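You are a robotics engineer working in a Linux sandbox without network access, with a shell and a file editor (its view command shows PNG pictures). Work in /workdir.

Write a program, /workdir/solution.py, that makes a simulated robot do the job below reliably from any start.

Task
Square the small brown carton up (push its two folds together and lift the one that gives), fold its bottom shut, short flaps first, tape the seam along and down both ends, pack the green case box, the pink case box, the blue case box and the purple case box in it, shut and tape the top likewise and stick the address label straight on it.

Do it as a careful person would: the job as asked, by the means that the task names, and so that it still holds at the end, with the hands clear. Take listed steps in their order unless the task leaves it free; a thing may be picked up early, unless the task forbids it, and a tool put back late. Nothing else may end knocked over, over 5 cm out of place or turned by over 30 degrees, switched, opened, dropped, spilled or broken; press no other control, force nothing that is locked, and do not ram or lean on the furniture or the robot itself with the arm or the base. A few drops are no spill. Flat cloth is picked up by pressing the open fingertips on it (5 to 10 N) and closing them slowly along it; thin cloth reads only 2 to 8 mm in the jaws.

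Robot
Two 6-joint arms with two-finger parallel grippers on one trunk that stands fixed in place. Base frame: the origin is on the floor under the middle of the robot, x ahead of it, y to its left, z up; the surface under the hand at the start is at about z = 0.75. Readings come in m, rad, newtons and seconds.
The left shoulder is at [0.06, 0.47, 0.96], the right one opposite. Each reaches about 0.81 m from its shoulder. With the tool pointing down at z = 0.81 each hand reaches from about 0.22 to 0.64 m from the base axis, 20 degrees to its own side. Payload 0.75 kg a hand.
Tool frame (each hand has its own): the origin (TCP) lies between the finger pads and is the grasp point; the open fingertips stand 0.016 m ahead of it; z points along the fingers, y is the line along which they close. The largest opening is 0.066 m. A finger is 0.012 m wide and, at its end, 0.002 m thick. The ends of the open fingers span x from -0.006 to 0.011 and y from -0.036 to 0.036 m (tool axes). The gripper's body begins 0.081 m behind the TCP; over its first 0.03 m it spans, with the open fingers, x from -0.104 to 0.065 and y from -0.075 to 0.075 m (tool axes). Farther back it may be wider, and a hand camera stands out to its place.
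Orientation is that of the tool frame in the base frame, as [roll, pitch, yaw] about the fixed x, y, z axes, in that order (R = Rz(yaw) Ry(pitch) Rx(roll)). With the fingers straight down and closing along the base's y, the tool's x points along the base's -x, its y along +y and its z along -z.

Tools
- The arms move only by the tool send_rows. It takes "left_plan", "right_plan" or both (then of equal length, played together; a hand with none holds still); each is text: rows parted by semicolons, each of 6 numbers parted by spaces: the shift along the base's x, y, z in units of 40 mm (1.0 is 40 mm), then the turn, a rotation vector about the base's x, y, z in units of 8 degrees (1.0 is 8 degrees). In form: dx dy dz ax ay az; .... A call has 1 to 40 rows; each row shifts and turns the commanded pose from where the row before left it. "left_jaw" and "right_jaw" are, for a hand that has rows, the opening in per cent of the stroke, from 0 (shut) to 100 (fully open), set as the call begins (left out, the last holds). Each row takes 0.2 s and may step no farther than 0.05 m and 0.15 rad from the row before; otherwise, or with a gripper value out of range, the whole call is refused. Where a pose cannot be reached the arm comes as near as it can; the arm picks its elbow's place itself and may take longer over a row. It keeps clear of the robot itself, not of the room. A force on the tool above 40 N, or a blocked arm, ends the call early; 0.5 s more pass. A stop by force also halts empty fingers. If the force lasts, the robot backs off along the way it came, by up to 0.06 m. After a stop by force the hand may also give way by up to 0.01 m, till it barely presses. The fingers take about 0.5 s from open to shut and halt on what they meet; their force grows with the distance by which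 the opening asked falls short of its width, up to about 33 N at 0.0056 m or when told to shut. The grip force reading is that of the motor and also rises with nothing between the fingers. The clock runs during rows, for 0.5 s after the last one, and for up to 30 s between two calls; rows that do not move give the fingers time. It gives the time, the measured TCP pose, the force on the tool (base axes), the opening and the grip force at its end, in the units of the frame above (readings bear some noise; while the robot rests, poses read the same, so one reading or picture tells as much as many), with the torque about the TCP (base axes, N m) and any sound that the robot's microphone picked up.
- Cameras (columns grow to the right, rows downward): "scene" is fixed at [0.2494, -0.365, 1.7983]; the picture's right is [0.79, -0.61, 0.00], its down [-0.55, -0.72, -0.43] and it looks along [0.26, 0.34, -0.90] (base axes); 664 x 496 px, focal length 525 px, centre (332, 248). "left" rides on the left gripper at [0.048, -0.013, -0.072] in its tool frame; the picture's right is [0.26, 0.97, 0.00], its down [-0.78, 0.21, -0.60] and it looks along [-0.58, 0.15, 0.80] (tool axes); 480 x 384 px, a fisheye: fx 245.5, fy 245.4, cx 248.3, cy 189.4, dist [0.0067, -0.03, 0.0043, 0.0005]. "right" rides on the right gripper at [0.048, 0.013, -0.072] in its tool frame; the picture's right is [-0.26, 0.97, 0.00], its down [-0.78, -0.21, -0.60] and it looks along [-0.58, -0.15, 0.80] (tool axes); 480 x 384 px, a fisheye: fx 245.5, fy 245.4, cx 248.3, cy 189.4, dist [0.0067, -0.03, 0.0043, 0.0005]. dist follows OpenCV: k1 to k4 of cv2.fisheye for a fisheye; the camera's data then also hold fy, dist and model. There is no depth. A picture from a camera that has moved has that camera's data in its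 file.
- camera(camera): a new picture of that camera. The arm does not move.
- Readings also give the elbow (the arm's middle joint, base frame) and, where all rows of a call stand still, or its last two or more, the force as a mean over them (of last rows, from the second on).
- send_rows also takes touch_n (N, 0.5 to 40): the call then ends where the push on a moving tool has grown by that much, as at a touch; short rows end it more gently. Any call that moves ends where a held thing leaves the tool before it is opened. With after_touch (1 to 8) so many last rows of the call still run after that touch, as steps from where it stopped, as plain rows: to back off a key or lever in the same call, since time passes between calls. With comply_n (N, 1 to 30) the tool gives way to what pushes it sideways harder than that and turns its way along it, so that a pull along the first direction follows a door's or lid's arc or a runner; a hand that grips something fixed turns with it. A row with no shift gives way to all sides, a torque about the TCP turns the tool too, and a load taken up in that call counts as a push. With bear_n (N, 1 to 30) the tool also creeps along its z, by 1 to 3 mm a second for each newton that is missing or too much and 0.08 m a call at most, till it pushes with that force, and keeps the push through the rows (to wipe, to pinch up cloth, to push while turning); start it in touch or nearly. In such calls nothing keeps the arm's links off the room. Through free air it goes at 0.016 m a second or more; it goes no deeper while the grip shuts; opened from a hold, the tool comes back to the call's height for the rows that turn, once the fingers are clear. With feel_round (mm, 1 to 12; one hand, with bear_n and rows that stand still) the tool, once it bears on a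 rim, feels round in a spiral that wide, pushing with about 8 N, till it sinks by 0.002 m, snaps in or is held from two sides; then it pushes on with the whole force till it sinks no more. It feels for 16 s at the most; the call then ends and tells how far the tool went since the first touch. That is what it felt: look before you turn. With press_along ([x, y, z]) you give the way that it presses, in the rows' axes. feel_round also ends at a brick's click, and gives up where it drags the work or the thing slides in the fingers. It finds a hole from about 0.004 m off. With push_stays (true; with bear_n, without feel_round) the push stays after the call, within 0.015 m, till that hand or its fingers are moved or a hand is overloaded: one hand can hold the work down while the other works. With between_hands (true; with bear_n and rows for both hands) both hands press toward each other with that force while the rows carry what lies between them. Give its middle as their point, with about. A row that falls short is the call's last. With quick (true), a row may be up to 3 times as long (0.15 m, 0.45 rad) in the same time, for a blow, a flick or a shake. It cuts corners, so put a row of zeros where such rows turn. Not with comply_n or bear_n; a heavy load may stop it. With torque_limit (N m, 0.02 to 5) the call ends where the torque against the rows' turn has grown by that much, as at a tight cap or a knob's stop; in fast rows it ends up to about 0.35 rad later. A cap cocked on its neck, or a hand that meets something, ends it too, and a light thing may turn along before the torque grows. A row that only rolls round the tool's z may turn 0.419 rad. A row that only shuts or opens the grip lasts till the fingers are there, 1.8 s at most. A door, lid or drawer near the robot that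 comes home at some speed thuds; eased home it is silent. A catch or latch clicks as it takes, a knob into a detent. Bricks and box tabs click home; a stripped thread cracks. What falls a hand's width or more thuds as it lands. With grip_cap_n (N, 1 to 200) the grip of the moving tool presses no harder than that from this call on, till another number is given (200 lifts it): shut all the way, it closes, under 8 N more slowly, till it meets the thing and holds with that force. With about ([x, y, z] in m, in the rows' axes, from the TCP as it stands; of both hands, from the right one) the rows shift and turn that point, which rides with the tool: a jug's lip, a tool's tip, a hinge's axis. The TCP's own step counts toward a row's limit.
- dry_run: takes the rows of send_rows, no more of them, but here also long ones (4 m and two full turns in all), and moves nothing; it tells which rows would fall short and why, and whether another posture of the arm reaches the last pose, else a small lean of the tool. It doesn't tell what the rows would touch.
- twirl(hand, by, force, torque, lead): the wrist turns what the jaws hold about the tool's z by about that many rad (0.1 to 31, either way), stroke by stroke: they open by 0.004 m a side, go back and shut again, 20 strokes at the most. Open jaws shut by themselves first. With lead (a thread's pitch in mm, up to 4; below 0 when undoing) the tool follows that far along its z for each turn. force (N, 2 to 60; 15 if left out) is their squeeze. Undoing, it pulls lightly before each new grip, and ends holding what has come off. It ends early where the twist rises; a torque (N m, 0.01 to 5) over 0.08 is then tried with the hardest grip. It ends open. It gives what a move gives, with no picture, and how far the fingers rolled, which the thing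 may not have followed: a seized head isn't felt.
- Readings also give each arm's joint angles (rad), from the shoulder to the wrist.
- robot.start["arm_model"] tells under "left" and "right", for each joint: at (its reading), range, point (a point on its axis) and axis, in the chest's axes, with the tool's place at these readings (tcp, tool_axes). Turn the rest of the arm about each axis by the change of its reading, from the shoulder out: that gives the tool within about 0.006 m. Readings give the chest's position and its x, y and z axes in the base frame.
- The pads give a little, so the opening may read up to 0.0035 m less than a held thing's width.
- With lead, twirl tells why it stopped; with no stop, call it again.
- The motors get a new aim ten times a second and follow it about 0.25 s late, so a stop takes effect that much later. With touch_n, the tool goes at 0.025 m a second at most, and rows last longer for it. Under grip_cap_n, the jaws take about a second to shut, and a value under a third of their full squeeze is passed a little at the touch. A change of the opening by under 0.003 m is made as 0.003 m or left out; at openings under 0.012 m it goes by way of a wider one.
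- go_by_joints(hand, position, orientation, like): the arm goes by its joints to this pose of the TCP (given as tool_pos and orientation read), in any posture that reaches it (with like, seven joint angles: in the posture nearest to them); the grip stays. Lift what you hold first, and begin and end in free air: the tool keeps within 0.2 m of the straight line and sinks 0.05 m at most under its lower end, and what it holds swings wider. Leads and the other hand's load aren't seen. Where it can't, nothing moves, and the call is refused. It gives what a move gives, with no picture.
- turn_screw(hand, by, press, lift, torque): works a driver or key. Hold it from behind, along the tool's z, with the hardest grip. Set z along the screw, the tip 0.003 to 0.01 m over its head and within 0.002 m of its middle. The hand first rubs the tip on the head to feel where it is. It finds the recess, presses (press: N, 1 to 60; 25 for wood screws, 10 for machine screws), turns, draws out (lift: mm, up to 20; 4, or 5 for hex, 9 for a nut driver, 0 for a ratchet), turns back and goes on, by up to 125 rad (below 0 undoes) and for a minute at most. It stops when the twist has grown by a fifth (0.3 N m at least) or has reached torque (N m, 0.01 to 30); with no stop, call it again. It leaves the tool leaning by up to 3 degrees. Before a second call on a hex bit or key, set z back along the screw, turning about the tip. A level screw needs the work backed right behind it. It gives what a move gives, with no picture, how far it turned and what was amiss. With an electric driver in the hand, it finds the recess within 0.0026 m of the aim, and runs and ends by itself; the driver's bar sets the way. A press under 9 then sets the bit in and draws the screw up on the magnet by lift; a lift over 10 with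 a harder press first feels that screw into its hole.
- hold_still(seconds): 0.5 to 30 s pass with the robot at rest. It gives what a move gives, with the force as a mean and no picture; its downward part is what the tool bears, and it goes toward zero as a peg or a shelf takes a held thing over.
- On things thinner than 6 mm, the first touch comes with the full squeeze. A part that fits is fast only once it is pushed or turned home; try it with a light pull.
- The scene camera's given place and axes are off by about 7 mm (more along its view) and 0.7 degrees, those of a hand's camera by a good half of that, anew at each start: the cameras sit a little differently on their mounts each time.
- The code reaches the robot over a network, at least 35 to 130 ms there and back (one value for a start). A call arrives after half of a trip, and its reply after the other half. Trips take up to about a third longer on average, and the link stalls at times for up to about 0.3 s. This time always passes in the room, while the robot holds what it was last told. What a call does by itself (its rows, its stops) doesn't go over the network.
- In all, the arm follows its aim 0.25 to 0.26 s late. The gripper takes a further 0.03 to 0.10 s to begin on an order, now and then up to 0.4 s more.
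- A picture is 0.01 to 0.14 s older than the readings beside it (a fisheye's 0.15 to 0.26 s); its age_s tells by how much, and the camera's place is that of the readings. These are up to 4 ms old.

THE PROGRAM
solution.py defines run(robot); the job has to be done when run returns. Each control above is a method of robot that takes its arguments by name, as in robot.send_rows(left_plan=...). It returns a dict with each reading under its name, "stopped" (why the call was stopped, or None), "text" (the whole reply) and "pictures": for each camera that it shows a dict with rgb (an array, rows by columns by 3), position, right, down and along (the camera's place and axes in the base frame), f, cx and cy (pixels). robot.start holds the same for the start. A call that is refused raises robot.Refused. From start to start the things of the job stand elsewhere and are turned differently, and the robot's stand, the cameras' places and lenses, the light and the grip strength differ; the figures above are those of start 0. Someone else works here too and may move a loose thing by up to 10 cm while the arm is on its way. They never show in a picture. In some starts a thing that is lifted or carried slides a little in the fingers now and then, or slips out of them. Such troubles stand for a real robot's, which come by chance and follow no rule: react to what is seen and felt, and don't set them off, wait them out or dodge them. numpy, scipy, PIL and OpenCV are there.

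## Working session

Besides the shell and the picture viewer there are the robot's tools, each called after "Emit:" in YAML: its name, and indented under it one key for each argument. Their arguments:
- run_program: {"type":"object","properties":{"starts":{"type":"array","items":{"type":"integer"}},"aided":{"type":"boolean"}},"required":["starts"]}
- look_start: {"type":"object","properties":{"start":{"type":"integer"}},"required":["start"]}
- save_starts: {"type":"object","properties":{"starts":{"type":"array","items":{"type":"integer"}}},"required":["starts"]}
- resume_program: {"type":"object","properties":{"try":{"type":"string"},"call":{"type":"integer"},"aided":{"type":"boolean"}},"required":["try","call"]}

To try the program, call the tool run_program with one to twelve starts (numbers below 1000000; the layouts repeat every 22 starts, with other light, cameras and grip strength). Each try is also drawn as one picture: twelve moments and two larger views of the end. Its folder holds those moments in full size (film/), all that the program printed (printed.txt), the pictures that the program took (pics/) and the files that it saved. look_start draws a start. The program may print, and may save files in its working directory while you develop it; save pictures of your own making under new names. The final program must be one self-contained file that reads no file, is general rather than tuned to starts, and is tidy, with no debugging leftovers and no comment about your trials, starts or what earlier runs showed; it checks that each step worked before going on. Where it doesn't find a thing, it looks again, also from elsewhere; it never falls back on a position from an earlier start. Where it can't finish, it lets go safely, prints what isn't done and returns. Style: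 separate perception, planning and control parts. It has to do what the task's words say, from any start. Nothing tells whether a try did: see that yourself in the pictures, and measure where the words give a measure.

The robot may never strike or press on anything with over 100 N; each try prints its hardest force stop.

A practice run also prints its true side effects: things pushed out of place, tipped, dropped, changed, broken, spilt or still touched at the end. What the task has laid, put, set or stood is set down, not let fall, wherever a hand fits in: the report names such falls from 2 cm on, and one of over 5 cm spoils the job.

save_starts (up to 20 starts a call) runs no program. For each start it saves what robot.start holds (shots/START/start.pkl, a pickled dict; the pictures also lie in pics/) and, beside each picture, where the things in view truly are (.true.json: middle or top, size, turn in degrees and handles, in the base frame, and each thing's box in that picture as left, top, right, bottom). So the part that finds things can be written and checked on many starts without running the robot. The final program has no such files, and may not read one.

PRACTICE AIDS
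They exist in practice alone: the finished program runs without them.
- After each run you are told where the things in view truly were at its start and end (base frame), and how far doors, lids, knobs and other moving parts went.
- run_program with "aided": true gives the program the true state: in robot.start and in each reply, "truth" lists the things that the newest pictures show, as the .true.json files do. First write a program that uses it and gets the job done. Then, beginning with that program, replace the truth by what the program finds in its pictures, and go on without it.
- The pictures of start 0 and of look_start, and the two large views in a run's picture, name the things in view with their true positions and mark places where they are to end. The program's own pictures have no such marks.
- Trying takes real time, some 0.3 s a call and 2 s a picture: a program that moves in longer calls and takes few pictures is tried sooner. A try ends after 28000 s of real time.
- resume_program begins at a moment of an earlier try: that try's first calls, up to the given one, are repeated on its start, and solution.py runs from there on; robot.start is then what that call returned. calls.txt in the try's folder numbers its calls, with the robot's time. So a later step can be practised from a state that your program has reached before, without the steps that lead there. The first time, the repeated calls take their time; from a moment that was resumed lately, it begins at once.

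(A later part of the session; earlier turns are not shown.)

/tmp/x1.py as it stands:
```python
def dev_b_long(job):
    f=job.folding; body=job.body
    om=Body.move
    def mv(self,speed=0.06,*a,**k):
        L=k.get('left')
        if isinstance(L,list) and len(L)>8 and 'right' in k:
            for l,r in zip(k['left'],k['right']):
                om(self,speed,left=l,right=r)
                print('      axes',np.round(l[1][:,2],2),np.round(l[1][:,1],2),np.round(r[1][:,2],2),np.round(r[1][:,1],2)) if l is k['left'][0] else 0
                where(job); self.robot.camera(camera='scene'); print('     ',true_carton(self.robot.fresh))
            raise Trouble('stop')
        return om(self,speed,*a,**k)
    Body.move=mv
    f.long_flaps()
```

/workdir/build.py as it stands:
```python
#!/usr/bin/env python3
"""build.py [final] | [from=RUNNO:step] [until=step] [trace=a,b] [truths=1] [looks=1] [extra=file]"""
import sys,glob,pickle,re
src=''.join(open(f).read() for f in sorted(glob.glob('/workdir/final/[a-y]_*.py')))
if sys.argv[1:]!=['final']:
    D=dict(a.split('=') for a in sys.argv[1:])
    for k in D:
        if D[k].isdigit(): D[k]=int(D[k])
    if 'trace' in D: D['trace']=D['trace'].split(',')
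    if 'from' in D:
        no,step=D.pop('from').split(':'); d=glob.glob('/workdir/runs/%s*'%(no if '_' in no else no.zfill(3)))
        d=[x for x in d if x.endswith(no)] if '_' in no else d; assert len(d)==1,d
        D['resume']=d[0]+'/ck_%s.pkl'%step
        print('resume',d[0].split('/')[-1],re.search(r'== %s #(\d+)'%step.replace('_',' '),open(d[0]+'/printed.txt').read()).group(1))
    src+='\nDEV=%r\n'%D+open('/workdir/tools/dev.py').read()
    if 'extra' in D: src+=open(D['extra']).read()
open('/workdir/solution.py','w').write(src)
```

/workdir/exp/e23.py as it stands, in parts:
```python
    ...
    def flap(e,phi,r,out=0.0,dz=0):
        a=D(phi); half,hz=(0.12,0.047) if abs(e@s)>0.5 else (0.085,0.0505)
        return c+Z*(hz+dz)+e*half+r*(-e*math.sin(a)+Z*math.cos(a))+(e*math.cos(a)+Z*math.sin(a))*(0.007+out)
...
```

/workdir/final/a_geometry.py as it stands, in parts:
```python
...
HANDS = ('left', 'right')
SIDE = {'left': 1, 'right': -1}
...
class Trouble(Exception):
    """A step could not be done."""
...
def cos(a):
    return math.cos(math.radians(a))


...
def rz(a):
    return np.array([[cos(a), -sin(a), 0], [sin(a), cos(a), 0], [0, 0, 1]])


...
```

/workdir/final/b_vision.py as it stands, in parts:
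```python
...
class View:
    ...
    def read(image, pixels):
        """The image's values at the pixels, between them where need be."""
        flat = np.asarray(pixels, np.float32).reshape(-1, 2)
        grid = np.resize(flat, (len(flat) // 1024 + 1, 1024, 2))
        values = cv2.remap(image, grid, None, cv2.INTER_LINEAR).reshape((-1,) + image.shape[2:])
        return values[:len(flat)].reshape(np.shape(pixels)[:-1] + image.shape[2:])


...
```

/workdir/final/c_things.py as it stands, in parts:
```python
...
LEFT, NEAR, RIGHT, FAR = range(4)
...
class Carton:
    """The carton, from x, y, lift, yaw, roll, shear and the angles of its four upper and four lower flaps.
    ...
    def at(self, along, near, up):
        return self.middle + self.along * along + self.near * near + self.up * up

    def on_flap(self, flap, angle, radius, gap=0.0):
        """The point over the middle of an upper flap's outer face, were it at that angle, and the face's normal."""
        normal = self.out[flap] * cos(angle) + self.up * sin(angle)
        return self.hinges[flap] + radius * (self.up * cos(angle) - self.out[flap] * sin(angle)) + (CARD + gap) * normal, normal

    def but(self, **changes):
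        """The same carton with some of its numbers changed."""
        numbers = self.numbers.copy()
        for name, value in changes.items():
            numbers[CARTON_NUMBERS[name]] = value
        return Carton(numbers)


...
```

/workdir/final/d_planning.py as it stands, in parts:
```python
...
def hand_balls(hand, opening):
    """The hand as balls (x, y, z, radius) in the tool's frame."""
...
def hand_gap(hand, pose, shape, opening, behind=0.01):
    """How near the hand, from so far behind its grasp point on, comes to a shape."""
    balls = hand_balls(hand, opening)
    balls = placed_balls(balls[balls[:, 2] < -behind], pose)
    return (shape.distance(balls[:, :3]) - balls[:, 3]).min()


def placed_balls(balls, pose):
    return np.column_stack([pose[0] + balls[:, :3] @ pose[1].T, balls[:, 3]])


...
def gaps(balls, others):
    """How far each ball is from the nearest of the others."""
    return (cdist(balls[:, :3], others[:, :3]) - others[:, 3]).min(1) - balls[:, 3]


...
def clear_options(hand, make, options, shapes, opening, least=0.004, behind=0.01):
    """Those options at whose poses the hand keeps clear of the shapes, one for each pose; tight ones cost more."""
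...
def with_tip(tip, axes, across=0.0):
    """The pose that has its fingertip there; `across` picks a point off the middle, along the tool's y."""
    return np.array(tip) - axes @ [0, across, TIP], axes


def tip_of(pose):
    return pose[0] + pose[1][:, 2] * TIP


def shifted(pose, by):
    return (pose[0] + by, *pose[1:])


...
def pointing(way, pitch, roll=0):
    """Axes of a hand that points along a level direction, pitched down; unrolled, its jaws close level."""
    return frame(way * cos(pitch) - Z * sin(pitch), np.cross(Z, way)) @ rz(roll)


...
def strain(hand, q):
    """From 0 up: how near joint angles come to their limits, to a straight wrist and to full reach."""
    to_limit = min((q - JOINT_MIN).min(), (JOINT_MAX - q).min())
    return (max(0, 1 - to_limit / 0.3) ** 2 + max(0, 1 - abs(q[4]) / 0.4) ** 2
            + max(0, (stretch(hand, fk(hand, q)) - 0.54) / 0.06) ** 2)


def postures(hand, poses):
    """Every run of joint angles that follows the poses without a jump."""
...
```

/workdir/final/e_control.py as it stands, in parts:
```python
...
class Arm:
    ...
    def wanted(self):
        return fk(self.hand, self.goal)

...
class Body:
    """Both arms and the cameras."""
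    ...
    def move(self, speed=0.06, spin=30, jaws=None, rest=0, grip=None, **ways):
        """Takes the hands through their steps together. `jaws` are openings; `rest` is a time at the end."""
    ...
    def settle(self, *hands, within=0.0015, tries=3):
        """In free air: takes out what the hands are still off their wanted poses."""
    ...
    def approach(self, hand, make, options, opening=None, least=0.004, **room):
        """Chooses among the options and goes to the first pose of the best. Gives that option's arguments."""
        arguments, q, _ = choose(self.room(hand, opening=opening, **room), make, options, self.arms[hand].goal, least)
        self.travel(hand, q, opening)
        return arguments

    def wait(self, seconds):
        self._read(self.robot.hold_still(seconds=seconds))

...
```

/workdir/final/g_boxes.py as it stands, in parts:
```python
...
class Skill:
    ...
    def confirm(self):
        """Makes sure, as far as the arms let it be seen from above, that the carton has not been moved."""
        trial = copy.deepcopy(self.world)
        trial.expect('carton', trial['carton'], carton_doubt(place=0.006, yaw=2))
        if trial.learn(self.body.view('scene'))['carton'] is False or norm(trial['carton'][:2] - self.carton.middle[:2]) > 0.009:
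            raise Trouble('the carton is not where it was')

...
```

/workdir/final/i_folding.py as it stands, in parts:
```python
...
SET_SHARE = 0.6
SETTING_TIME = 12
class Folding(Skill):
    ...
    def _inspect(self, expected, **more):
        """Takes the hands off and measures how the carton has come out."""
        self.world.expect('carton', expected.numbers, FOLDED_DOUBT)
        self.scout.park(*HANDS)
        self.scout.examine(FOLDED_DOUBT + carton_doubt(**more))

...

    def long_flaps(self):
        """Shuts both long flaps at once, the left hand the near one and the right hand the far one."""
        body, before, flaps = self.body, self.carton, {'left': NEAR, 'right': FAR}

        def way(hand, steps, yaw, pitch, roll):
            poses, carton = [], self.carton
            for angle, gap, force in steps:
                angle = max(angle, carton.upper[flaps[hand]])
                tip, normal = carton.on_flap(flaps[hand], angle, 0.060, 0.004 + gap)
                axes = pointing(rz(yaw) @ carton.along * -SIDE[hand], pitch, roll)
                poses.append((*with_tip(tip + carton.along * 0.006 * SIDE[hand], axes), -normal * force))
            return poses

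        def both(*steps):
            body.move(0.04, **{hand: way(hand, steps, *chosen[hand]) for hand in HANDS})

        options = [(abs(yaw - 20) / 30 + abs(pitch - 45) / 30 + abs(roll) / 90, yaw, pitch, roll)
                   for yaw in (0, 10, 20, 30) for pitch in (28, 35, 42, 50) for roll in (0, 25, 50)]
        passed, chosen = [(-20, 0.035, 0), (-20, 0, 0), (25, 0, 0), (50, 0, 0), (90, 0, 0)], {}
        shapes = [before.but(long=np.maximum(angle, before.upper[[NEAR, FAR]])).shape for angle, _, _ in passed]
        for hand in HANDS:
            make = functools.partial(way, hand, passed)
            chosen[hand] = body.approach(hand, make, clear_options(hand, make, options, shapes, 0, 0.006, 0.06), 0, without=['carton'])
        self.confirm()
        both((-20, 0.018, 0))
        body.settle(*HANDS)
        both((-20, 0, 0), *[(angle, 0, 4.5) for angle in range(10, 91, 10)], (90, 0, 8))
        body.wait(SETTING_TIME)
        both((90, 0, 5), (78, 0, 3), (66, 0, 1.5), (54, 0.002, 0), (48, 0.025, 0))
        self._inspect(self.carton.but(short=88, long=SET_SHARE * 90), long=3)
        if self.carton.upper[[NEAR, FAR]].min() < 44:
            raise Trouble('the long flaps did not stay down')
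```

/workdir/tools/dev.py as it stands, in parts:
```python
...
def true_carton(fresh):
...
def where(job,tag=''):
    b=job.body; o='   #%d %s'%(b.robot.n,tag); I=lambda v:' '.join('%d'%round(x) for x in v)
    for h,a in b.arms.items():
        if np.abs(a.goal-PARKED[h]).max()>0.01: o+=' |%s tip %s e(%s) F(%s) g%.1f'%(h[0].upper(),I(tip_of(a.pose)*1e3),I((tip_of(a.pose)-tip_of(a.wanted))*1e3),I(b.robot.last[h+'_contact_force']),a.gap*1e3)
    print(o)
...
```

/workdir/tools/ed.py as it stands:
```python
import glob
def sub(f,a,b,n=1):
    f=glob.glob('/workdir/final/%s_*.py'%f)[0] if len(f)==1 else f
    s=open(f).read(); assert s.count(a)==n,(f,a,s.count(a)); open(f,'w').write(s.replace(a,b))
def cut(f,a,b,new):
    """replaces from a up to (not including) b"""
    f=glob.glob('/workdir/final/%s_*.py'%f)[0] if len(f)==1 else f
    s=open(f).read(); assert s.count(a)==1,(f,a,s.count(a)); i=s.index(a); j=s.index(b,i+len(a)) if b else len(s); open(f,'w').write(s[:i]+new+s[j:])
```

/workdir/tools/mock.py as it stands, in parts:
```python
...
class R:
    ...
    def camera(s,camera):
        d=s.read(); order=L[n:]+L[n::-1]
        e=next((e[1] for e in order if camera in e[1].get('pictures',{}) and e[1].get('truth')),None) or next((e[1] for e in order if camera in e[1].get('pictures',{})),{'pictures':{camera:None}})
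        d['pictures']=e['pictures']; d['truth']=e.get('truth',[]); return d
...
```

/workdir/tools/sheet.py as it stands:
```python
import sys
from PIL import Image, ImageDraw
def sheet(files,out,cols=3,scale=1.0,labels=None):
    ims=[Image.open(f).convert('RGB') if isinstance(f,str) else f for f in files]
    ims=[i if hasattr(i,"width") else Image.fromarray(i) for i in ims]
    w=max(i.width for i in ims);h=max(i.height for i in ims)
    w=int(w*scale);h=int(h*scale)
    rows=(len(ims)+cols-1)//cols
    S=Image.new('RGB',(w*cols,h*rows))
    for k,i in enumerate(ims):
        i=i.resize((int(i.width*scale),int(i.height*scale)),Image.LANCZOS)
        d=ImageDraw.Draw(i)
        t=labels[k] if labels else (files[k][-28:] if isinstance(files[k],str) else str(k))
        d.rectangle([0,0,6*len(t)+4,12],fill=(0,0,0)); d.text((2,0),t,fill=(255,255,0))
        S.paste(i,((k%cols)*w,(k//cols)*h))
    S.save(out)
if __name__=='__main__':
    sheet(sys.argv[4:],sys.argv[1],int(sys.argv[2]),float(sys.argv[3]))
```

```bash
cd /workdir; PYTHONPATH=tools python3 - <<'E'
from ed import *
cut('i',"    def long_flaps(self):",None,'''    def long_flaps(self):
        """The left hand shuts the near flap while the right one stops the carton by the far flap. Then the left
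        hand presses the carton down while the right one shuts the far flap."""
        body, before, flaps = self.body, self.carton, {'left': NEAR, 'right': FAR}

        def way(hand, steps, yaw, pitch, roll):
            """Each step: the angles of the near and the far flap, the gap to them, and the pushes on them."""
            poses, carton = [], self.carton
            for near, far, gap, *forces in steps:
                angle, force = (near, forces[0]) if hand == 'left' else (far, forces[1])
                tip, normal = carton.on_flap(flaps[hand], max(angle, carton.upper[flaps[hand]]), 0.060, 0.004 + gap)
                axes = pointing(rz(yaw) @ carton.along * -SIDE[hand], pitch, roll)
                poses.append((*with_tip(tip + carton.along * 0.006 * SIDE[hand], axes), -normal * force))
            return poses

        def both(*steps):
            body.move(0.04, **{hand: way(hand, steps, *chosen[hand]) for hand in HANDS})

        options = [(abs(yaw - 20) / 30 + abs(pitch - 45) / 30 + abs(roll) / 90, yaw, pitch, roll)
                   for yaw in (0, 10, 20, 30) for pitch in (28, 35, 42, 50) for roll in (0, 25, 50)]
        passed = [(*step, 0, 0) for step in ((0, 0, 0.035), (0, 0, 0), (90, 0, 0), (90, 25, 0), (90, 50, 0), (90, 90, 0), (50, 50, 0.02))]
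        shapes = [before.but(long=np.maximum(step[:2], before.upper[[NEAR, FAR]])).shape for step in passed]
        chosen = {}
        for hand in HANDS:
            make = functools.partial(way, hand, passed)
            chosen[hand] = body.approach(hand, make, clear_options(hand, make, options, shapes, 0, 0.006, 0.06), 0, without=['carton'])
        self.confirm()
        both((0, 0, 0.018, 0, 0))
        body.settle(*HANDS)
        both((0, 0, 0, 0, 0), *[(angle, 2, 0, angle / 20, 1.5) for angle in range(50, 91, 10)], (90, 2, 0, 16, 1.5))
        both(*[(90, angle, 0, 16, 5) for angle in range(10, 91, 10)], (90, 90, 0, 8, 8))
        body.wait(SETTING_TIME)
        both(*[(angle, angle, gap, force, force)
               for angle, gap, force in ((90, 0, 5), (78, 0, 3), (66, 0, 1.5), (54, 0.002, 0), (48, 0.025, 0))])
        self._inspect(self.carton.but(short=88, long=SET_SHARE * 90), long=3)
        if self.carton.upper[[NEAR, FAR]].min() < 44:
            raise Trouble('the long flaps did not stay down')

''')
E
sed -i 's/len(L)>8/len(L)>6/; s/            raise Trouble(.stop.)/            return/' /tmp/x1.py; sed -i '/axes/d' /tmp/x1.py
./build.py from=064:b_fork until=b_gun extra=/tmp/x1.py
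```

```text
resume 064_start1 261
```

Emit:
resume_program:
  try: "064_start1"
  call: 261
  aided: true

```text
start 1: the program ran to its end; ended at 462 s after 31 calls; force stops 1, the hardest at 40 N; side effects: order carton back bottom is still touched; order carton front bottom is still touched; picture: runs/066_start1/film.png
truly, at the start (base frame, m): green case box middle [0.346, 0.102, 0.769], turned -41.0 degrees; small brown carton inside top [0.435, -0.085, 0.838], turned -90.0 degrees; pink case box middle [0.376, 0.24, 0.769], turned 170.0 degrees; blue case box middle [0.487, 0.139, 0.769], turned 90.0 degrees; purple case box middle [0.692, -0.273, 0.769], turned -83.0 degrees; address label middle [0.625, 0.16, 0.825], turned -90.0 degrees; small brown carton back bottom flap middle [0.386, -0.255, 0.762], turned to 0.0 degrees (shut 90.0, open 0.0); small brown carton front bottom flap middle [0.386, -0.085, 0.752], turned to 0.0 degrees (shut 90.0, open 0.0); small brown carton back wall middle [0.48, -0.255, 0.762], turned to 178.0 degrees (shut 90.0, open 0.0); small brown carton left bottom flap middle [0.39, -0.05, 0.759], turned to 0.0 degrees (shut 90.0, open 0.0); small brown carton left wall middle [0.48, -0.05, 0.759], turned to 2.0 degrees (shut 90.0, open 0.0); small brown carton back top flap middle [0.574, -0.255, 0.762], turned to 0.0 degrees (shut 90.0, open 0.0); small brown carton front top flap middle [0.574, -0.085, 0.752], turned to 0.0 degrees (shut 90.0, open 0.0); small brown carton left top flap middle [0.57, -0.05, 0.759], turned to 0.0 degrees (shut 90.0, open 0.0); red tape gun middle [0.499, -0.503, 0.779], turned 5.0 degrees; label feeder middle [0.651, 0.16, 0.787], turned -90.0 degrees
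truly, at the end (base frame, m): small brown carton middle [0.267, -0.095, 0.883], turned -90.0 degrees; green case box middle [0.414, 0.566, 0.769], turned 14.0 degrees; small brown carton inside top [0.352, -0.094, 0.931], turned -90.0 degrees; pink case box middle [0.412, 0.434, 0.769], turned 174.0 degrees; blue case box middle [0.534, 0.434, 0.769], turned 176.0 degrees; purple case box middle [0.536, 0.562, 0.769], turned -170.0 degrees; address label middle [0.625, 0.16, 0.825], turned -90.0 degrees; small brown carton back bottom flap middle [0.425, -0.096, 0.98], turned to 17.1 degrees (shut 90.0, open 0.0); small brown carton front bottom flap middle [0.308, -0.095, 0.935], turned to 90.3 degrees (shut 90.0, open 0.0); small brown carton left bottom flap middle [0.351, -0.017, 0.933], turned to 90.0 degrees (shut 90.0, open 0.0); small brown carton right bottom flap middle [0.352, -0.174, 0.933], turned to 90.0 degrees (shut 90.0, open 0.0); small brown carton back wall middle [0.44, -0.096, 0.889], turned to 90.7 degrees (shut 90.0, open 0.0); small brown carton left wall middle [0.353, 0.026, 0.886], turned to 89.3 degrees (shut 90.0, open 0.0); small brown carton right wall middle [0.354, -0.217, 0.886], turned to 89.3 degrees (shut 90.0, open 0.0); small brown carton front top flap middle [0.281, -0.095, 0.791], turned to 14.8 degrees (shut 90.0, open 0.0); small brown carton back top flap middle [0.444, -0.096, 0.795], turned to -1.2 degrees (shut 90.0, open 0.0)
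truly, parts that move: small brown carton back bottom flap turns from 90 (shut) to 0 (open) degrees: 0 at the start, -0.1 to 18.8 on the way, 17.1 at the end; small brown carton front bottom flap turns from 90 (shut) to 0 (open) degrees: 0 at the start, 0 to 90.4 on the way, 90.3 at the end; small brown carton back wall turns from 90 (shut) to 0 (open) degrees: 178 at the start, 90.7 to 178 on the way, 90.7 at the end; small brown carton left bottom flap turns from 90 (shut) to 0 (open) degrees: 0 at the start, 0 to 92.6 on the way, 90 at the end; small brown carton left wall turns from 90 (shut) to 0 (open) degrees: 2 at the start, 2 to 89.3 on the way, 89.3 at the end; small brown carton back top flap turns from 90 (shut) to 0 (open) degrees: 0 at the start, -1.2 to 0 on the way, -1.2 at the end; small brown carton front top flap turns from 90 (shut) to 0 (open) degrees: 0 at the start, 0 to 14.9 on the way, 14.8 at the end; small brown carton left top flap turns from 90 (shut) to 0 (open) degrees: 0 at the start, 0 to 0.2 on the way, 0.2 at the end
-0
   #271  |L tip 340 -93 979 e(-3 0 -1) F(-8 9 1) g0.0 |R tip 479 -103 996 e(1 -1 0) F(9 4 -2) g0.0
      [375 -94 886] yaw 1.4 t [ 0.  0. -1.] th [88.9] bot 88 53 87 4 top ? 2 ? -0
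   #273  |L tip 346 -94 971 e(-5 -2 -2) F(-8 10 2) g0.0 |R tip 479 -103 996 e(1 -1 0) F(8 4 -2) g0.0
      [375 -94 886] yaw 1.4 t [-0.  0. -1.] th [88.9] bot 89 62 88 4 top 0 2 ? ?
   #275  |L tip 351 -94 962 e(-5 -2 -1) F(0 -3 8) g0.0 |R tip 479 -103 997 e(1 -1 1) F(13 6 0) g0.0
      [376 -94 886] yaw 1.1 t [-0.  0. -1.] th [89.1] bot 89 70 88 5 top 0 1 ? ?
   #277  |L tip 356 -93 952 e(-4 -1 -2) F(0 -4 8) g0.0 |R tip 478 -103 997 e(-1 -1 0) F(12 5 -1) g0.0
      [376 -94 886] yaw 1.1 t [-0.  0. -1.] th [89.1] bot 89 80 89 5 top 0 1 ? ?
   #279  |L tip 360 -92 942 e(-2 0 -1) F(1 -3 7) g0.0 |R tip 478 -103 997 e(-1 -1 0) F(11 5 0) g0.0
      [375 -94 886] yaw 1.2 t [-0.  0. -1.] th [89.1] bot 90 90 90 5 top 0 1 ? ?
   #281  |L tip 362 -92 942 e(-1 0 -1) F(2 -4 21) g0.0 |R tip 478 -103 998 e(-1 -1 1) F(9 4 0) g0.0
      [375 -94 886] yaw 1.1 t [-0.  0. -1.] th [89.1] bot 90 90 90 5 top 0 2 ? ?
   #283  |L tip 362 -91 940 e(-1 1 -3) F(1 -3 24) g0.0 |R tip 468 -102 998 e(-2 0 1) F(14 5 2) g0.0
      [369 -94 886] yaw 0.8 t [-0.  0. -1.] th [89.3] bot 93 90 92 8 top 0 7 ? ?
   #285  |L tip 361 -91 940 e(-1 0 -3) F(0 -2 20) g0.0 |R tip 459 -102 995 e(-1 1 0) F(16 7 4) g0.0
      [368 -94 886] yaw 0.8 t [-0.  0. -1.] th [89.3] bot 93 90 92 13 top 0 8 ? ?
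   #287  |L tip 361 -90 938 e(-1 1 -6) F(-2 4 19) g0.0 |R tip 448 -102 995 e(-1 1 3) F(14 6 4) g0.0
      [357 -95 885] yaw 0.5 t [ 0.01  0.   -1.  ] th [89.3] bot 92 90 92 12 top -0 14 ? ?
   #289  |L tip 361 -90 938 e(-1 1 -6) F(-3 4 19) g0.0 |R tip 440 -103 992 e(-1 1 5) F(13 6 6) g0.0
      [357 -95 885] yaw 0.5 t [ 0.01  0.   -1.  ] th [89.3] bot 92 90 92 19 top -0 14 ? ?
  #291 STOP stopped in row 2 (left hand): the force on the tool passed its limit at 40 N (the readings
FAILED b long #291 Halt('stopped in row 2 (left hand): the force on the tool passed its limit at 40 N (the readings are from after the stop); the commanded pose is now the measured one') _send:1113 < move:1135 < mv:2217 < both:1885 < long_flaps:1899
   #291  |L tip 360 -91 937 e(0 0 0) F(-2 2 3) g0.0 |R tip 437 -104 989 e(0 0 0) F(-4 -4 -3) g0.0
    est [388 -98 886] yaw 2.0 roll 0 sh -0.8 up [87 40 86 -2]
    tru [353 -95 886] yaw 0.1 t [ 0.03  0.   -1.  ] th [89.3] bot 90 90 90 17 top 0 15 ? ?
   box err gr 8 -3 -0 | pi 7 -3 -0 | bl 7 -4 -1 | pu 8 -4 -0
```

```bash
cd /workdir; cat > /tmp/x1.py <<'E'
def dev_b_long(job):
    f=job.folding; body=job.body; A=body.arms
    om=Body.move
    def rep(tag):
        where(job,tag); body.robot.camera(camera='scene'); print('     ',true_carton(body.robot.fresh))
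    def mv(self,speed=0.06,*a,**k):
        L=k.get('left')
        if isinstance(L,list) and len(L)>8 and 'right' in k:
            Body.move=om
            print('axes L',np.round(A['left'].wanted[1],2).T.tolist())
            body.move(right=shifted(A['right'].wanted,X*0.05)); rep('pressed')
            p=A['left'].wanted
            for d in (0.015,0.03):
                body.move(0.02,left=(*shifted(p,X*d),-16*Z)); rep('x%g'%d)
            body.wait(4); rep('wait')
            body.move(0.02,left=(*shifted(p,X*0.0),-16*Z)); rep('back')
            raise Trouble('stop')
        return om(self,speed,*a,**k)
    Body.move=mv
    f.long_flaps()
E
./build.py from=064:b_fork until=b_gun extra=/tmp/x1.py
```

```text
resume 064_start1 261
```

Emit:
resume_program:
  try: "064_start1"
  call: 261
  aided: true

```text
start 1: the program ran to its end; ended at 464 s after 19 calls; force stops 0; side effects: order carton front bottom is still touched; picture: runs/067_start1/film.png
truly, at the start (base frame, m): green case box middle [0.346, 0.102, 0.769], turned -41.0 degrees; small brown carton inside top [0.435, -0.085, 0.838], turned -90.0 degrees; pink case box middle [0.376, 0.24, 0.769], turned 170.0 degrees; blue case box middle [0.487, 0.139, 0.769], turned 90.0 degrees; purple case box middle [0.692, -0.273, 0.769], turned -83.0 degrees; address label middle [0.625, 0.16, 0.825], turned -90.0 degrees; small brown carton back bottom flap middle [0.386, -0.255, 0.762], turned to 0.0 degrees (shut 90.0, open 0.0); small brown carton front bottom flap middle [0.386, -0.085, 0.752], turned to 0.0 degrees (shut 90.0, open 0.0); small brown carton back wall middle [0.48, -0.255, 0.762], turned to 178.0 degrees (shut 90.0, open 0.0); small brown carton left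 bottom flap middle [0.39, -0.05, 0.759], turned to 0.0 degrees (shut 90.0, open 0.0); small brown carton left wall middle [0.48, -0.05, 0.759], turned to 2.0 degrees (shut 90.0, open 0.0); small brown carton back top flap middle [0.574, -0.255, 0.762], turned to 0.0 degrees (shut 90.0, open 0.0); small brown carton front top flap middle [0.574, -0.085, 0.752], turned to 0.0 degrees (shut 90.0, open 0.0); small brown carton left top flap middle [0.57, -0.05, 0.759], turned to 0.0 degrees (shut 90.0, open 0.0); red tape gun middle [0.499, -0.503, 0.779], turned 5.0 degrees; label feeder middle [0.651, 0.16, 0.787], turned -90.0 degrees
truly, at the end (base frame, m): small brown carton middle [0.274, -0.092, 0.885], turned -90.0 degrees; green case box middle [0.414, 0.566, 0.769], turned 14.0 degrees; small brown carton inside top [0.36, -0.091, 0.93], turned -90.0 degrees; pink case box middle [0.412, 0.434, 0.769], turned 174.0 degrees; blue case box middle [0.534, 0.434, 0.769], turned 176.0 degrees; purple case box middle [0.536, 0.562, 0.769], turned -170.0 degrees; address label middle [0.625, 0.16, 0.825], turned -90.0 degrees; small brown carton front bottom flap middle [0.316, -0.091, 0.936], turned to 90.3 degrees (shut 90.0, open 0.0); small brown carton left bottom flap middle [0.359, -0.014, 0.932], turned to 90.8 degrees (shut 90.0, open 0.0); small brown carton back bottom flap middle [0.445, -0.094, 0.98], turned to 1.3 degrees (shut 90.0, open 0.0); small brown carton right bottom flap middle [0.361, -0.171, 0.932], turned to 90.5 degrees (shut 90.0, open 0.0); small brown carton back wall middle [0.447, -0.094, 0.886], turned to 91.2 degrees (shut 90.0, open 0.0); small brown carton left wall middle [0.36, 0.029, 0.886], turned to 88.8 degrees (shut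 90.0, open 0.0); small brown carton right wall middle [0.361, -0.214, 0.886], turned to 88.8 degrees (shut 90.0, open 0.0); small brown carton front top flap middle [0.283, -0.091, 0.792], turned to 11.9 degrees (shut 90.0, open 0.0); small brown carton back top flap middle [0.45, -0.094, 0.793], turned to -2.0 degrees (shut 90.0, open 0.0)
truly, parts that move: small brown carton back bottom flap turns from 90 (shut) to 0 (open) degrees: 0 at the start, -0.1 to 4.5 on the way, 1.3 at the end; small brown carton front bottom flap turns from 90 (shut) to 0 (open) degrees: 0 at the start, 0 to 90.3 on the way, 90.3 at the end; small brown carton back wall turns from 90 (shut) to 0 (open) degrees: 178 at the start, 91.1 to 178 on the way, 91.2 at the end; small brown carton left bottom flap turns from 90 (shut) to 0 (open) degrees: 0 at the start, 0 to 90.8 on the way, 90.8 at the end; small brown carton left wall turns from 90 (shut) to 0 (open) degrees: 2 at the start, 2 to 88.9 on the way, 88.8 at the end; small brown carton back top flap turns from 90 (shut) to 0 (open) degrees: 0 at the start, -2 to 5.4 on the way, -2 at the end; small brown carton front top flap turns from 90 (shut) to 0 (open) degrees: 0 at the start, -3.8 to 11.9 on the way, 11.9 at the end; small brown carton left top flap turns from 90 (shut) to 0 (open) degrees: 0 at the start, 0 to 0 on the way, 0 at the end
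axes L [[0.16, 0.72, -0.67], [0.95, 0.08, 0.31], [0.28, -0.69, -0.67]]
   #270 pressed |L tip 361 -92 942 e(-1 0 -2) F(1 -4 22) g0.0 |R tip 527 -104 997 e(-1 -2 0) F(-15 -7 -4) g0.0
      [375 -95 886] yaw 1.1 t [-0.  0. -1.] th [88.9] bot 90 90 90 1 top 0 2 ? ?
   #272 x0.015 |L tip 375 -93 941 e(-2 -1 -2) F(-6 8 16) g0.0 |R tip 528 -103 997 e(0 -1 1) F(-14 -6 -4) g0.0
      [375 -95 886] yaw 1.1 t [ 0.  0. -1.] th [88.9] bot 90 90 90 1 top ? 2 ? -0
   #274 x0.03 |L tip 387 -93 940 e(-6 -1 -3) F(-9 11 16) g0.0 |R tip 528 -103 997 e(0 -1 1) F(-12 -5 -4) g0.0
      [383 -95 886] yaw 1.1 t [-0. -0. -1.] th [88.8] bot 90 90 90 1 top ? -4 ? 5
   #276 wait |L tip 388 -93 940 e(-5 -1 -3) F(-8 8 16) g0.0 |R tip 529 -103 998 e(0 -1 1) F(-9 -3 -2) g0.0
      [384 -95 886] yaw 1.2 t [ 0. -0. -1.] th [88.8] bot 90 90 90 1 top ? -4 ? 5
   #278 back |L tip 363 -91 939 e(1 1 -4) F(9 -11 12) g0.0 |R tip 530 -104 998 e(1 -2 2) F(-8 -3 -1) g0.0
      [361 -93 885] yaw 0.5 t [ 0.01 -0.   -1.  ] th [88.8] bot 91 90 90 1 top ? 12 ? -2
FAILED b long #279 Trouble('stop') mv:2226 < both:1885 < long_flaps:1899 < dev_b_long:2229
   #279  |L tip 363 -91 939 e(1 1 -4) F(9 -11 12) g0.0 |R tip 530 -104 998 e(1 -2 2) F(-8 -3 -1) g0.0
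    est [388 -98 886] yaw 2.0 roll 0 sh -0.8 up [87 40 86 -2]
    tru [361 -93 885] yaw 0.5 t [ 0.01 -0.   -1.  ] th [88.8] bot 91 90 90 1 top ? 12 ? -2
   box err gr 8 -3 -0 | pi 7 -3 -0 | bl 7 -4 -1 | pu 8 -4 -0
```

```bash
cd /workdir; PYTHONPATH=tools python3 - <<'E'
from ed import *
cut('i',"        def way(hand, steps, yaw, pitch, roll):","        def both(*steps):\n            body.move(0.04, **{hand: way",'''        def way(hand, steps, yaw, pitch):
            """Each step: the angles of the near and the far flap, the gap to them, and the pushes on them."""
            poses, carton = [], self.carton
            for near, far, gap, *forces in steps:
                angle, force = (near, forces[0]) if hand == 'left' else (far, forces[1])
                tip, normal = carton.on_flap(flaps[hand], max(angle, carton.upper[flaps[hand]]), 0.060, 0.004 + gap)
                axes = pointing(rz(yaw) @ carton.along * -SIDE[hand], pitch)
                balance = carton.near * forces[1] * cos(far) * (hand == 'left' and near == 90)
                poses.append((*with_tip(tip + carton.along * 0.006 * SIDE[hand], axes), -normal * force - balance))
            return poses

''')
sub('i','''(abs(yaw - 20) / 30 + abs(pitch - 45) / 30 + abs(roll) / 90, yaw, pitch, roll)
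                   for yaw in (0, 10, 20, 30) for pitch in (28, 35, 42, 50) for roll in (0, 25, 50)]''','''(abs(yaw - 20) / 30 + abs(pitch - 45) / 30, yaw, pitch) for yaw in (0, 10, 20, 30) for pitch in (28, 35, 42, 50)]''')
sub('i',"(90, angle, 0, 16, 5) for","(90, angle, 0, 14, 5.5) for")
sub('i',"(90, 2, 0, 16, 1.5))","(90, 2, 0, 14, 1.5))")
E
cat > /tmp/x1.py <<'E'
def dev_b_long(job):
    f=job.folding; body=job.body
    om=Body.move
    def mv(self,speed=0.06,*a,**k):
        L=k.get('left')
        if isinstance(L,list) and len(L)>8 and 'right' in k:
            print(np.round(L[0][1],2).T.tolist())
            for i in range(0,len(L),2):
                om(self,speed,left=L[i:i+2],right=k['right'][i:i+2])
                where(job); self.robot.camera(camera='scene'); print('     ',true_carton(self.robot.fresh))
            return
        return om(self,speed,*a,**k)
    Body.move=mv
    f.long_flaps(); Body.move=om
E
./build.py from=064:b_fork until=b_gun extra=/tmp/x1.py
```

```text
resume 064_start1 261
```

Emit:
resume_program:
  try: "064_start1"
  call: 261
  aided: true

```text
start 1: the program ran to its end; ended at 533 s after 56 calls; force stops 0; side effects: order carton left top is still touched; picture: runs/068_start1/film.png
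truly, at the start (base frame, m): green case box middle [0.346, 0.102, 0.769], turned -41.0 degrees; small brown carton inside top [0.435, -0.085, 0.838], turned -90.0 degrees; pink case box middle [0.376, 0.24, 0.769], turned 170.0 degrees; blue case box middle [0.487, 0.139, 0.769], turned 90.0 degrees; purple case box middle [0.692, -0.273, 0.769], turned -83.0 degrees; address label middle [0.625, 0.16, 0.825], turned -90.0 degrees; small brown carton back bottom flap middle [0.386, -0.255, 0.762], turned to 0.0 degrees (shut 90.0, open 0.0); small brown carton front bottom flap middle [0.386, -0.085, 0.752], turned to 0.0 degrees (shut 90.0, open 0.0); small brown carton back wall middle [0.48, -0.255, 0.762], turned to 178.0 degrees (shut 90.0, open 0.0); small brown carton left bottom flap middle [0.39, -0.05, 0.759], turned to 0.0 degrees (shut 90.0, open 0.0); small brown carton left wall middle [0.48, -0.05, 0.759], turned to 2.0 degrees (shut 90.0, open 0.0); small brown carton back top flap middle [0.574, -0.255, 0.762], turned to 0.0 degrees (shut 90.0, open 0.0); small brown carton front top flap middle [0.574, -0.085, 0.752], turned to 0.0 degrees (shut 90.0, open 0.0); small brown carton left top flap middle [0.57, -0.05, 0.759], turned to 0.0 degrees (shut 90.0, open 0.0); red tape gun middle [0.499, -0.503, 0.779], turned 5.0 degrees; label feeder middle [0.651, 0.16, 0.787], turned -90.0 degrees
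truly, at the end (base frame, m): green case box middle [0.414, 0.566, 0.769], turned 14.0 degrees; pink case box middle [0.412, 0.434, 0.769], turned 174.0 degrees; blue case box middle [0.534, 0.434, 0.769], turned 176.0 degrees; purple case box middle [0.536, 0.562, 0.769], turned -170.0 degrees; address label middle [0.625, 0.16, 0.825], turned -90.0 degrees; small brown carton back wall middle [0.308, -0.397, 0.947], turned to 90.3 degrees (shut 90.0, open 0.0); small brown carton back top flap middle [0.215, -0.389, 0.937], turned to -0.5 degrees (shut 90.0, open 0.0); small brown carton left wall middle [0.302, -0.533, 0.884], turned to 89.7 degrees (shut 90.0, open 0.0); small brown carton back bottom flap middle [0.4, -0.407, 0.95], turned to 10.0 degrees (shut 90.0, open 0.0); small brown carton left top flap middle [0.213, -0.524, 0.874], turned to 0.4 degrees (shut 90.0, open 0.0); small brown carton front bottom flap middle [0.403, -0.432, 0.814], turned to 41.0 degrees (shut 90.0, open 0.0); small brown carton right wall middle [0.329, -0.294, 0.842], turned to 89.7 degrees (shut 90.0, open 0.0); small brown carton front top flap middle [0.23, -0.42, 0.772], turned to 6.9 degrees (shut 90.0, open 0.0); small brown carton right top flap middle [0.24, -0.287, 0.832], turned to 1.3 degrees (shut 90.0, open 0.0)
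truly, parts that move: small brown carton back bottom flap turns from 90 (shut) to 0 (open) degrees: 0 at the start, -0.1 to 21.7 on the way, 10 at the end; small brown carton front bottom flap turns from 90 (shut) to 0 (open) degrees: 0 at the start, 0 to 90.3 on the way, 41 at the end; small brown carton back wall turns from 90 (shut) to 0 (open) degrees: 178 at the start, 89.9 to 178 on the way, 90.3 at the end; small brown carton left bottom flap turns from 90 (shut) to 0 (open) degrees: 0 at the start, 0 to 90.3 on the way, 86.8 at the end; small brown carton left wall turns from 90 (shut) to 0 (open) degrees: 2 at the start, 2 to 90.1 on the way, 89.7 at the end; small brown carton back top flap turns from 90 (shut) to 0 (open) degrees: 0 at the start, -2.6 to 0 on the way, -0.5 at the end; small brown carton front top flap turns from 90 (shut) to 0 (open) degrees: 0 at the start, 0 to 18.5 on the way, 6.9 at the end; small brown carton left top flap turns from 90 (shut) to 0 (open) degrees: 0 at the start, -0.1 to 0.4 on the way, 0.4 at the end
[[-0.35, 0.57, -0.74], [0.85, 0.53, -0.0], [0.39, -0.63, -0.67]]
   #269  |L tip 374 -87 942 e(11 5 -2) F(2 -4 20) g0.0 |R tip 459 -101 997 e(-1 1 2) F(16 6 3) g0.0
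      [374 -96 886] yaw 2.3 t [ 0.  0. -1.] th [89.6] bot 90 90 90 8 top 0 8 ? ?
   #271  |L tip 372 -87 937 e(9 5 -7) F(0 1 17) g0.0 |R tip 440 -103 988 e(0 1 1) F(16 5 4) g0.0
      [358 -97 885] yaw 1.6 t [ 0.02  0.   -1.  ] th [89.5] bot 90 90 90 10 top ? 15 ? -1
   #273  |L tip 367 -88 933 e(4 4 -11) F(-2 4 17) g0.0 |R tip 431 -105 977 e(7 -2 4) F(18 8 5) g0.0
      [352 -97 884] yaw 1.3 t [ 0.03  0.   -1.  ] th [89.5] bot 90 90 90 13 top ? 18 ? -2
   #275  |L tip 366 -89 934 e(3 3 -10) F(0 4 15) g0.0 |R tip 427 -108 970 e(12 -3 16) F(19 6 13) g0.0
      [349 -98 884] yaw 0.9 t [ 0.02  0.   -1.  ] th [89.4] bot 90 90 90 19 top -0 18 ? ?
   #277  |L tip 366 -89 933 e(3 3 -11) F(0 1 0) g0.0 |R tip 426 -108 970 e(13 -3 26) F(12 -3 36) g0.0
      [349 -98 884] yaw 0.9 t [ 0.02  0.   -1.  ] th [89.4] bot 90 90 90 21 top -0 18 ? ?
   #283 look scene car!
   #284 look scene car!
   #287 look left car!
   #290 look left car!
   #293 look left gun! car!
   #296 look left car!
   #299 look left gun! car!
  #301 heard thud
   #303 look right car! gun!
   #306 look right gun! car!
   #309 look right car! gre! pur!
   #312 look right gre! pur! car! blu!
   #315 look right gun! car!
FAILED b long #316 Trouble('the carton is not to be seen') locate:1285 < examine:1289 < _inspect:1805 < long_flaps:1903 < dev_b_long:2223
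   #316 
    est [388 -98 886] yaw 2.0 roll 0 sh -0.8 up [88 54 88 54]
    tru [ 316 -413  864] yaw 173.3 t [-0.99  0.1  -0.12] th [89.7] bot ? ? ? 10 top ? ? 1 -0
   box err gr 8 -3 -0 | pi 7 -3 -0 | bl 7 -4 -1 | pu 8 -3 -0
```

```bash
cd /workdir; cat > /tmp/x1.py <<'E'
def dev_b_long(job):
    f=job.folding; body=job.body; A=body.arms
    om=Body.move
    def cx():
        body.robot.camera(camera='scene'); return true_carton(body.robot.fresh)[:14]
    def mv(self,speed=0.06,*a,**k):
        L=k.get('left')
        if isinstance(L,list) and len(L)>8 and 'right' in k:
            Body.move=om; c=f.carton
            for yaw,pitch,roll,g in ((20,42,0,0),(20,60,0,0),(20,75,0,0),(20,28,0,0),(20,42,0,0.02),(20,70,0,0.02),(20,45,70,0)):
                ax=pointing(rz(yaw)@-c.along,pitch,roll); p=with_tip(c.at(0.03,0.06,0.054+0.005*cos(pitch)),ax)
                try:
                    body.move(0.03,left=[(*A['left'].wanted,-5*Z),(*p,-5*Z)],jaws={'left':g}); body.move(0.03,left=(*p,-14*Z),rest=0.4)
                    t0=tip_of(A['left'].pose); o='%s z%.0f %s'%((yaw,pitch,roll,g),t0[2]*1e3,cx())
                    for F in (2.5,5):
                        body.move(0.03,left=(*p,-14*Z+X*F)); d=tip_of(A['left'].pose)-t0; body.wait(3); e=tip_of(A['left'].pose)-t0
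                        o+=' | F%g %.1f %.1f'%(F,d[0]*1e3,e[0]*1e3)
                    print(o,cx()); body.move(0.03,left=(*p,-14*Z))
                except Trouble as e: print(yaw,pitch,roll,g,e)
            raise Trouble('stop')
        return om(self,speed,*a,**k)
    Body.move=mv
    f.long_flaps()
E
./build.py from=064:b_fork until=b_gun extra=/tmp/x1.py
```

```text
resume 064_start1 261
```

Emit:
resume_program:
  try: "064_start1"
  call: 261
  aided: true

```text
start 1: the program ran to its end; ended at 534 s after 63 calls; force stops 0; side effects: order carton front bottom is still touched; order carton back bottom is still touched; picture: runs/069_start1/film.png
truly, at the start (base frame, m): green case box middle [0.346, 0.102, 0.769], turned -41.0 degrees; small brown carton inside top [0.435, -0.085, 0.838], turned -90.0 degrees; pink case box middle [0.376, 0.24, 0.769], turned 170.0 degrees; blue case box middle [0.487, 0.139, 0.769], turned 90.0 degrees; purple case box middle [0.692, -0.273, 0.769], turned -83.0 degrees; address label middle [0.625, 0.16, 0.825], turned -90.0 degrees; small brown carton back bottom flap middle [0.386, -0.255, 0.762], turned to 0.0 degrees (shut 90.0, open 0.0); small brown carton front bottom flap middle [0.386, -0.085, 0.752], turned to 0.0 degrees (shut 90.0, open 0.0); small brown carton back wall middle [0.48, -0.255, 0.762], turned to 178.0 degrees (shut 90.0, open 0.0); small brown carton left bottom flap middle [0.39, -0.05, 0.759], turned to 0.0 degrees (shut 90.0, open 0.0); small brown carton left wall middle [0.48, -0.05, 0.759], turned to 2.0 degrees (shut 90.0, open 0.0); small brown carton back top flap middle [0.574, -0.255, 0.762], turned to 0.0 degrees (shut 90.0, open 0.0); small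 brown carton front top flap middle [0.574, -0.085, 0.752], turned to 0.0 degrees (shut 90.0, open 0.0); small brown carton left top flap middle [0.57, -0.05, 0.759], turned to 0.0 degrees (shut 90.0, open 0.0); red tape gun middle [0.499, -0.503, 0.779], turned 5.0 degrees; label feeder middle [0.651, 0.16, 0.787], turned -90.0 degrees
truly, at the end (base frame, m): small brown carton middle [0.304, -0.093, 0.886], turned -89.0 degrees; green case box middle [0.414, 0.566, 0.769], turned 14.0 degrees; small brown carton inside top [0.391, -0.092, 0.931], turned -89.0 degrees; pink case box middle [0.412, 0.434, 0.769], turned 174.0 degrees; blue case box middle [0.534, 0.434, 0.769], turned 176.0 degrees; purple case box middle [0.536, 0.562, 0.769], turned -170.0 degrees; address label middle [0.625, 0.16, 0.825], turned -90.0 degrees; small brown carton back bottom flap middle [0.472, -0.092, 0.98], turned to 6.7 degrees (shut 90.0, open 0.0); small brown carton front bottom flap middle [0.347, -0.092, 0.937], turned to 90.3 degrees (shut 90.0, open 0.0); small brown carton left bottom flap middle [0.39, -0.014, 0.933], turned to 90.0 degrees (shut 90.0, open 0.0); small brown carton left wall middle [0.39, 0.029, 0.886], turned to 89.5 degrees (shut 90.0, open 0.0); small brown carton back wall middle [0.478, -0.092, 0.886], turned to 90.5 degrees (shut 90.0, open 0.0); small brown carton right bottom flap middle [0.392, -0.171, 0.933], turned to 90.0 degrees (shut 90.0, open 0.0); small brown carton front top flap middle [0.3, -0.093, 0.793], turned to -5.2 degrees (shut 90.0, open 0.0); small brown carton right wall middle [0.392, -0.214, 0.886], turned to 89.5 degrees (shut 90.0, open 0.0); small brown carton left top flap middle [0.39, 0.029, 0.796], turned to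 0.0 degrees (shut 90.0, open 0.0)
truly, parts that move: small brown carton back bottom flap turns from 90 (shut) to 0 (open) degrees: 0 at the start, -0.1 to 7.4 on the way, 6.7 at the end; small brown carton front bottom flap turns from 90 (shut) to 0 (open) degrees: 0 at the start, 0 to 90.3 on the way, 90.3 at the end; small brown carton back wall turns from 90 (shut) to 0 (open) degrees: 178 at the start, 90.1 to 178 on the way, 90.5 at the end; small brown carton left bottom flap turns from 90 (shut) to 0 (open) degrees: 0 at the start, 0 to 90 on the way, 90 at the end; small brown carton left wall turns from 90 (shut) to 0 (open) degrees: 2 at the start, 2 to 89.9 on the way, 89.5 at the end; small brown carton back top flap turns from 90 (shut) to 0 (open) degrees: 0 at the start, -0.6 to 0 on the way, -0.6 at the end; small brown carton front top flap turns from 90 (shut) to 0 (open) degrees: 0 at the start, -5.9 to 3.2 on the way, -5.2 at the end; small brown carton left top flap turns from 90 (shut) to 0 (open) degrees: 0 at the start, 0 to 0 on the way, 0 at the end
(20, 42, 0, 0) z942 [382 -92 886]  | F2.5 4.1 5.5 | F5 8.8 9.2 [381 -92 886] 
(20, 60, 0, 0) z939 [380 -91 886]  | F2.5 0.4 0.4 | F5 1.3 3.1 [383 -91 886] 
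(20, 75, 0, 0) z938 [379 -90 886]  | F2.5 0.5 0.8 | F5 4.2 4.3 [384 -90 886] 
20 28 0 0 the left arm cannot follow its way
(20, 42, 0, 0.02) z942 [377 -93 886]  | F2.5 3.5 4.9 | F5 9.3 10.9 [377 -93 886] 
(20, 70, 0, 0.02) z939 [375 -92 886]  | F2.5 -0.8 -0.5 | F5 1.6 3.3 [379 -91 886] 
(20, 45, 70, 0) z938 [385 -92 886]  | F2.5 -0.2 0.1 | F5 4.9 6.5 [392 -92 886] 
FAILED b long #323 Trouble('stop') mv:2229 < both:1886 < long_flaps:1899 < dev_b_long:2232
   #323  |L tip 326 -72 937 e(0 -2 -6) F(0 -2 18) g0.0 |R tip 476 -101 1007 e(-3 1 11) F(2 0 0) g0.0
    est [388 -98 886] yaw 2.0 roll 0 sh -0.8 up [87 40 86 -2]
    tru [391 -92 886] yaw 0.6 t [-0.  0. -1.] th [89.5] bot 90 90 90 7 top 0 -5 ? ?
   box err gr 8 -3 -0 | pi 7 -3 -0 | bl 7 -4 -1 | pu 8 -4 -0
```

```bash
cd /workdir
cat > /tmp/t.py <<'E'
exec(open('/workdir/tools/F.py').read())
def way(c,hand,steps,yaw,pitch,roll):
    P=[]
    for near,far,gap in steps:
        fl=NEAR if hand=='left' else FAR; a=near if hand=='left' else far
        tip,n=c.on_flap(fl,max(a,c.upper[fl]),0.060,0.003+gap)
        P.append(with_tip(tip,pointing(rz(yaw)@c.along*-SIDE[hand],pitch,roll)))
    return P
steps=[(0,0,.035),(0,0,0),(65,0,0),(90,0,0),(90,25,0),(90,50,0),(90,90,0),(50,50,.02)]
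for x in (0.40,0.42):
  c=Carton([x,-0.10,0,0,0,0,87,39,87,0,0,0,0,0]); sh=[c.but(long=np.maximum(s[:2],c.upper[[NEAR,FAR]])).shape for s in steps]
  ok={}
  for hand in HANDS:
    ok[hand]=[]
    for o in itertools.product((0,15,30,45,60),(28,35,42,50,60,66),(0,25,50,70,90,-70,-90,180)):
        if hand=='left' and not (o[1]>=60 or (abs(o[2]) in(70,90) and o[1]>=42)): continue
        P=way(c,hand,steps,*o); g=min(hand_gap(hand,p,s,0,0.03) for p,s in zip(P,sh))
        if g<0.004: continue
        R=[max(strain(hand,q) for q in r) for r in postures(hand,P)]
        if R: ok[hand].append((o,g,min(R),[placed_balls(hand_balls(hand,0),p) for p in P]))
  res=[]
  for a in ok['left']:
    for b in ok['right']:
        m=min(gaps(u,v).min() for u,v in zip(a[3],b[3])); res.append((max(a[2],b[2])+ (a[2]+b[2])*.3+max(0,1-m/0.03)*2+max(0,1-min(a[1],b[1])/0.012),a[0],b[0],a[1]*1e3,b[1]*1e3,m*1e3,a[2],b[2]))
  res.sort(); print(x,len(ok['left']),len(ok['right'])); seen=set()
  for r in res:
      if r[1] not in seen and len(seen)<8: seen.add(r[1]); print('  %.2f L%s R%s gaps %.0f %.0f mutual %.0f strain %.2f %.2f'%r)
E
python3 /tmp/t.py
```

```text
0.4 56 7
  1.56 L(30, 42, 70) R(0, 66, 180) gaps 11 5 mutual 38 strain 0.00 0.78
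  1.56 L(45, 42, 70) R(0, 66, 0) gaps 15 5 mutual 35 strain 0.00 0.78
  1.56 L(60, 42, 70) R(0, 66, 0) gaps 16 5 mutual 31 strain 0.00 0.78
  1.60 L(30, 42, -90) R(0, 66, 0) gaps 10 5 mutual 29 strain 0.00 0.78
  1.60 L(30, 42, 90) R(0, 66, 0) gaps 10 5 mutual 29 strain 0.00 0.78
  1.61 L(30, 42, -70) R(0, 66, -90) gaps 10 5 mutual 31 strain 0.00 0.78
  1.64 L(15, 42, -70) R(0, 66, -90) gaps 5 5 mutual 30 strain 0.00 0.78
  1.76 L(15, 42, 70) R(0, 66, 180) gaps 8 5 mutual 27 strain 0.00 0.78
0.42 53 0
```

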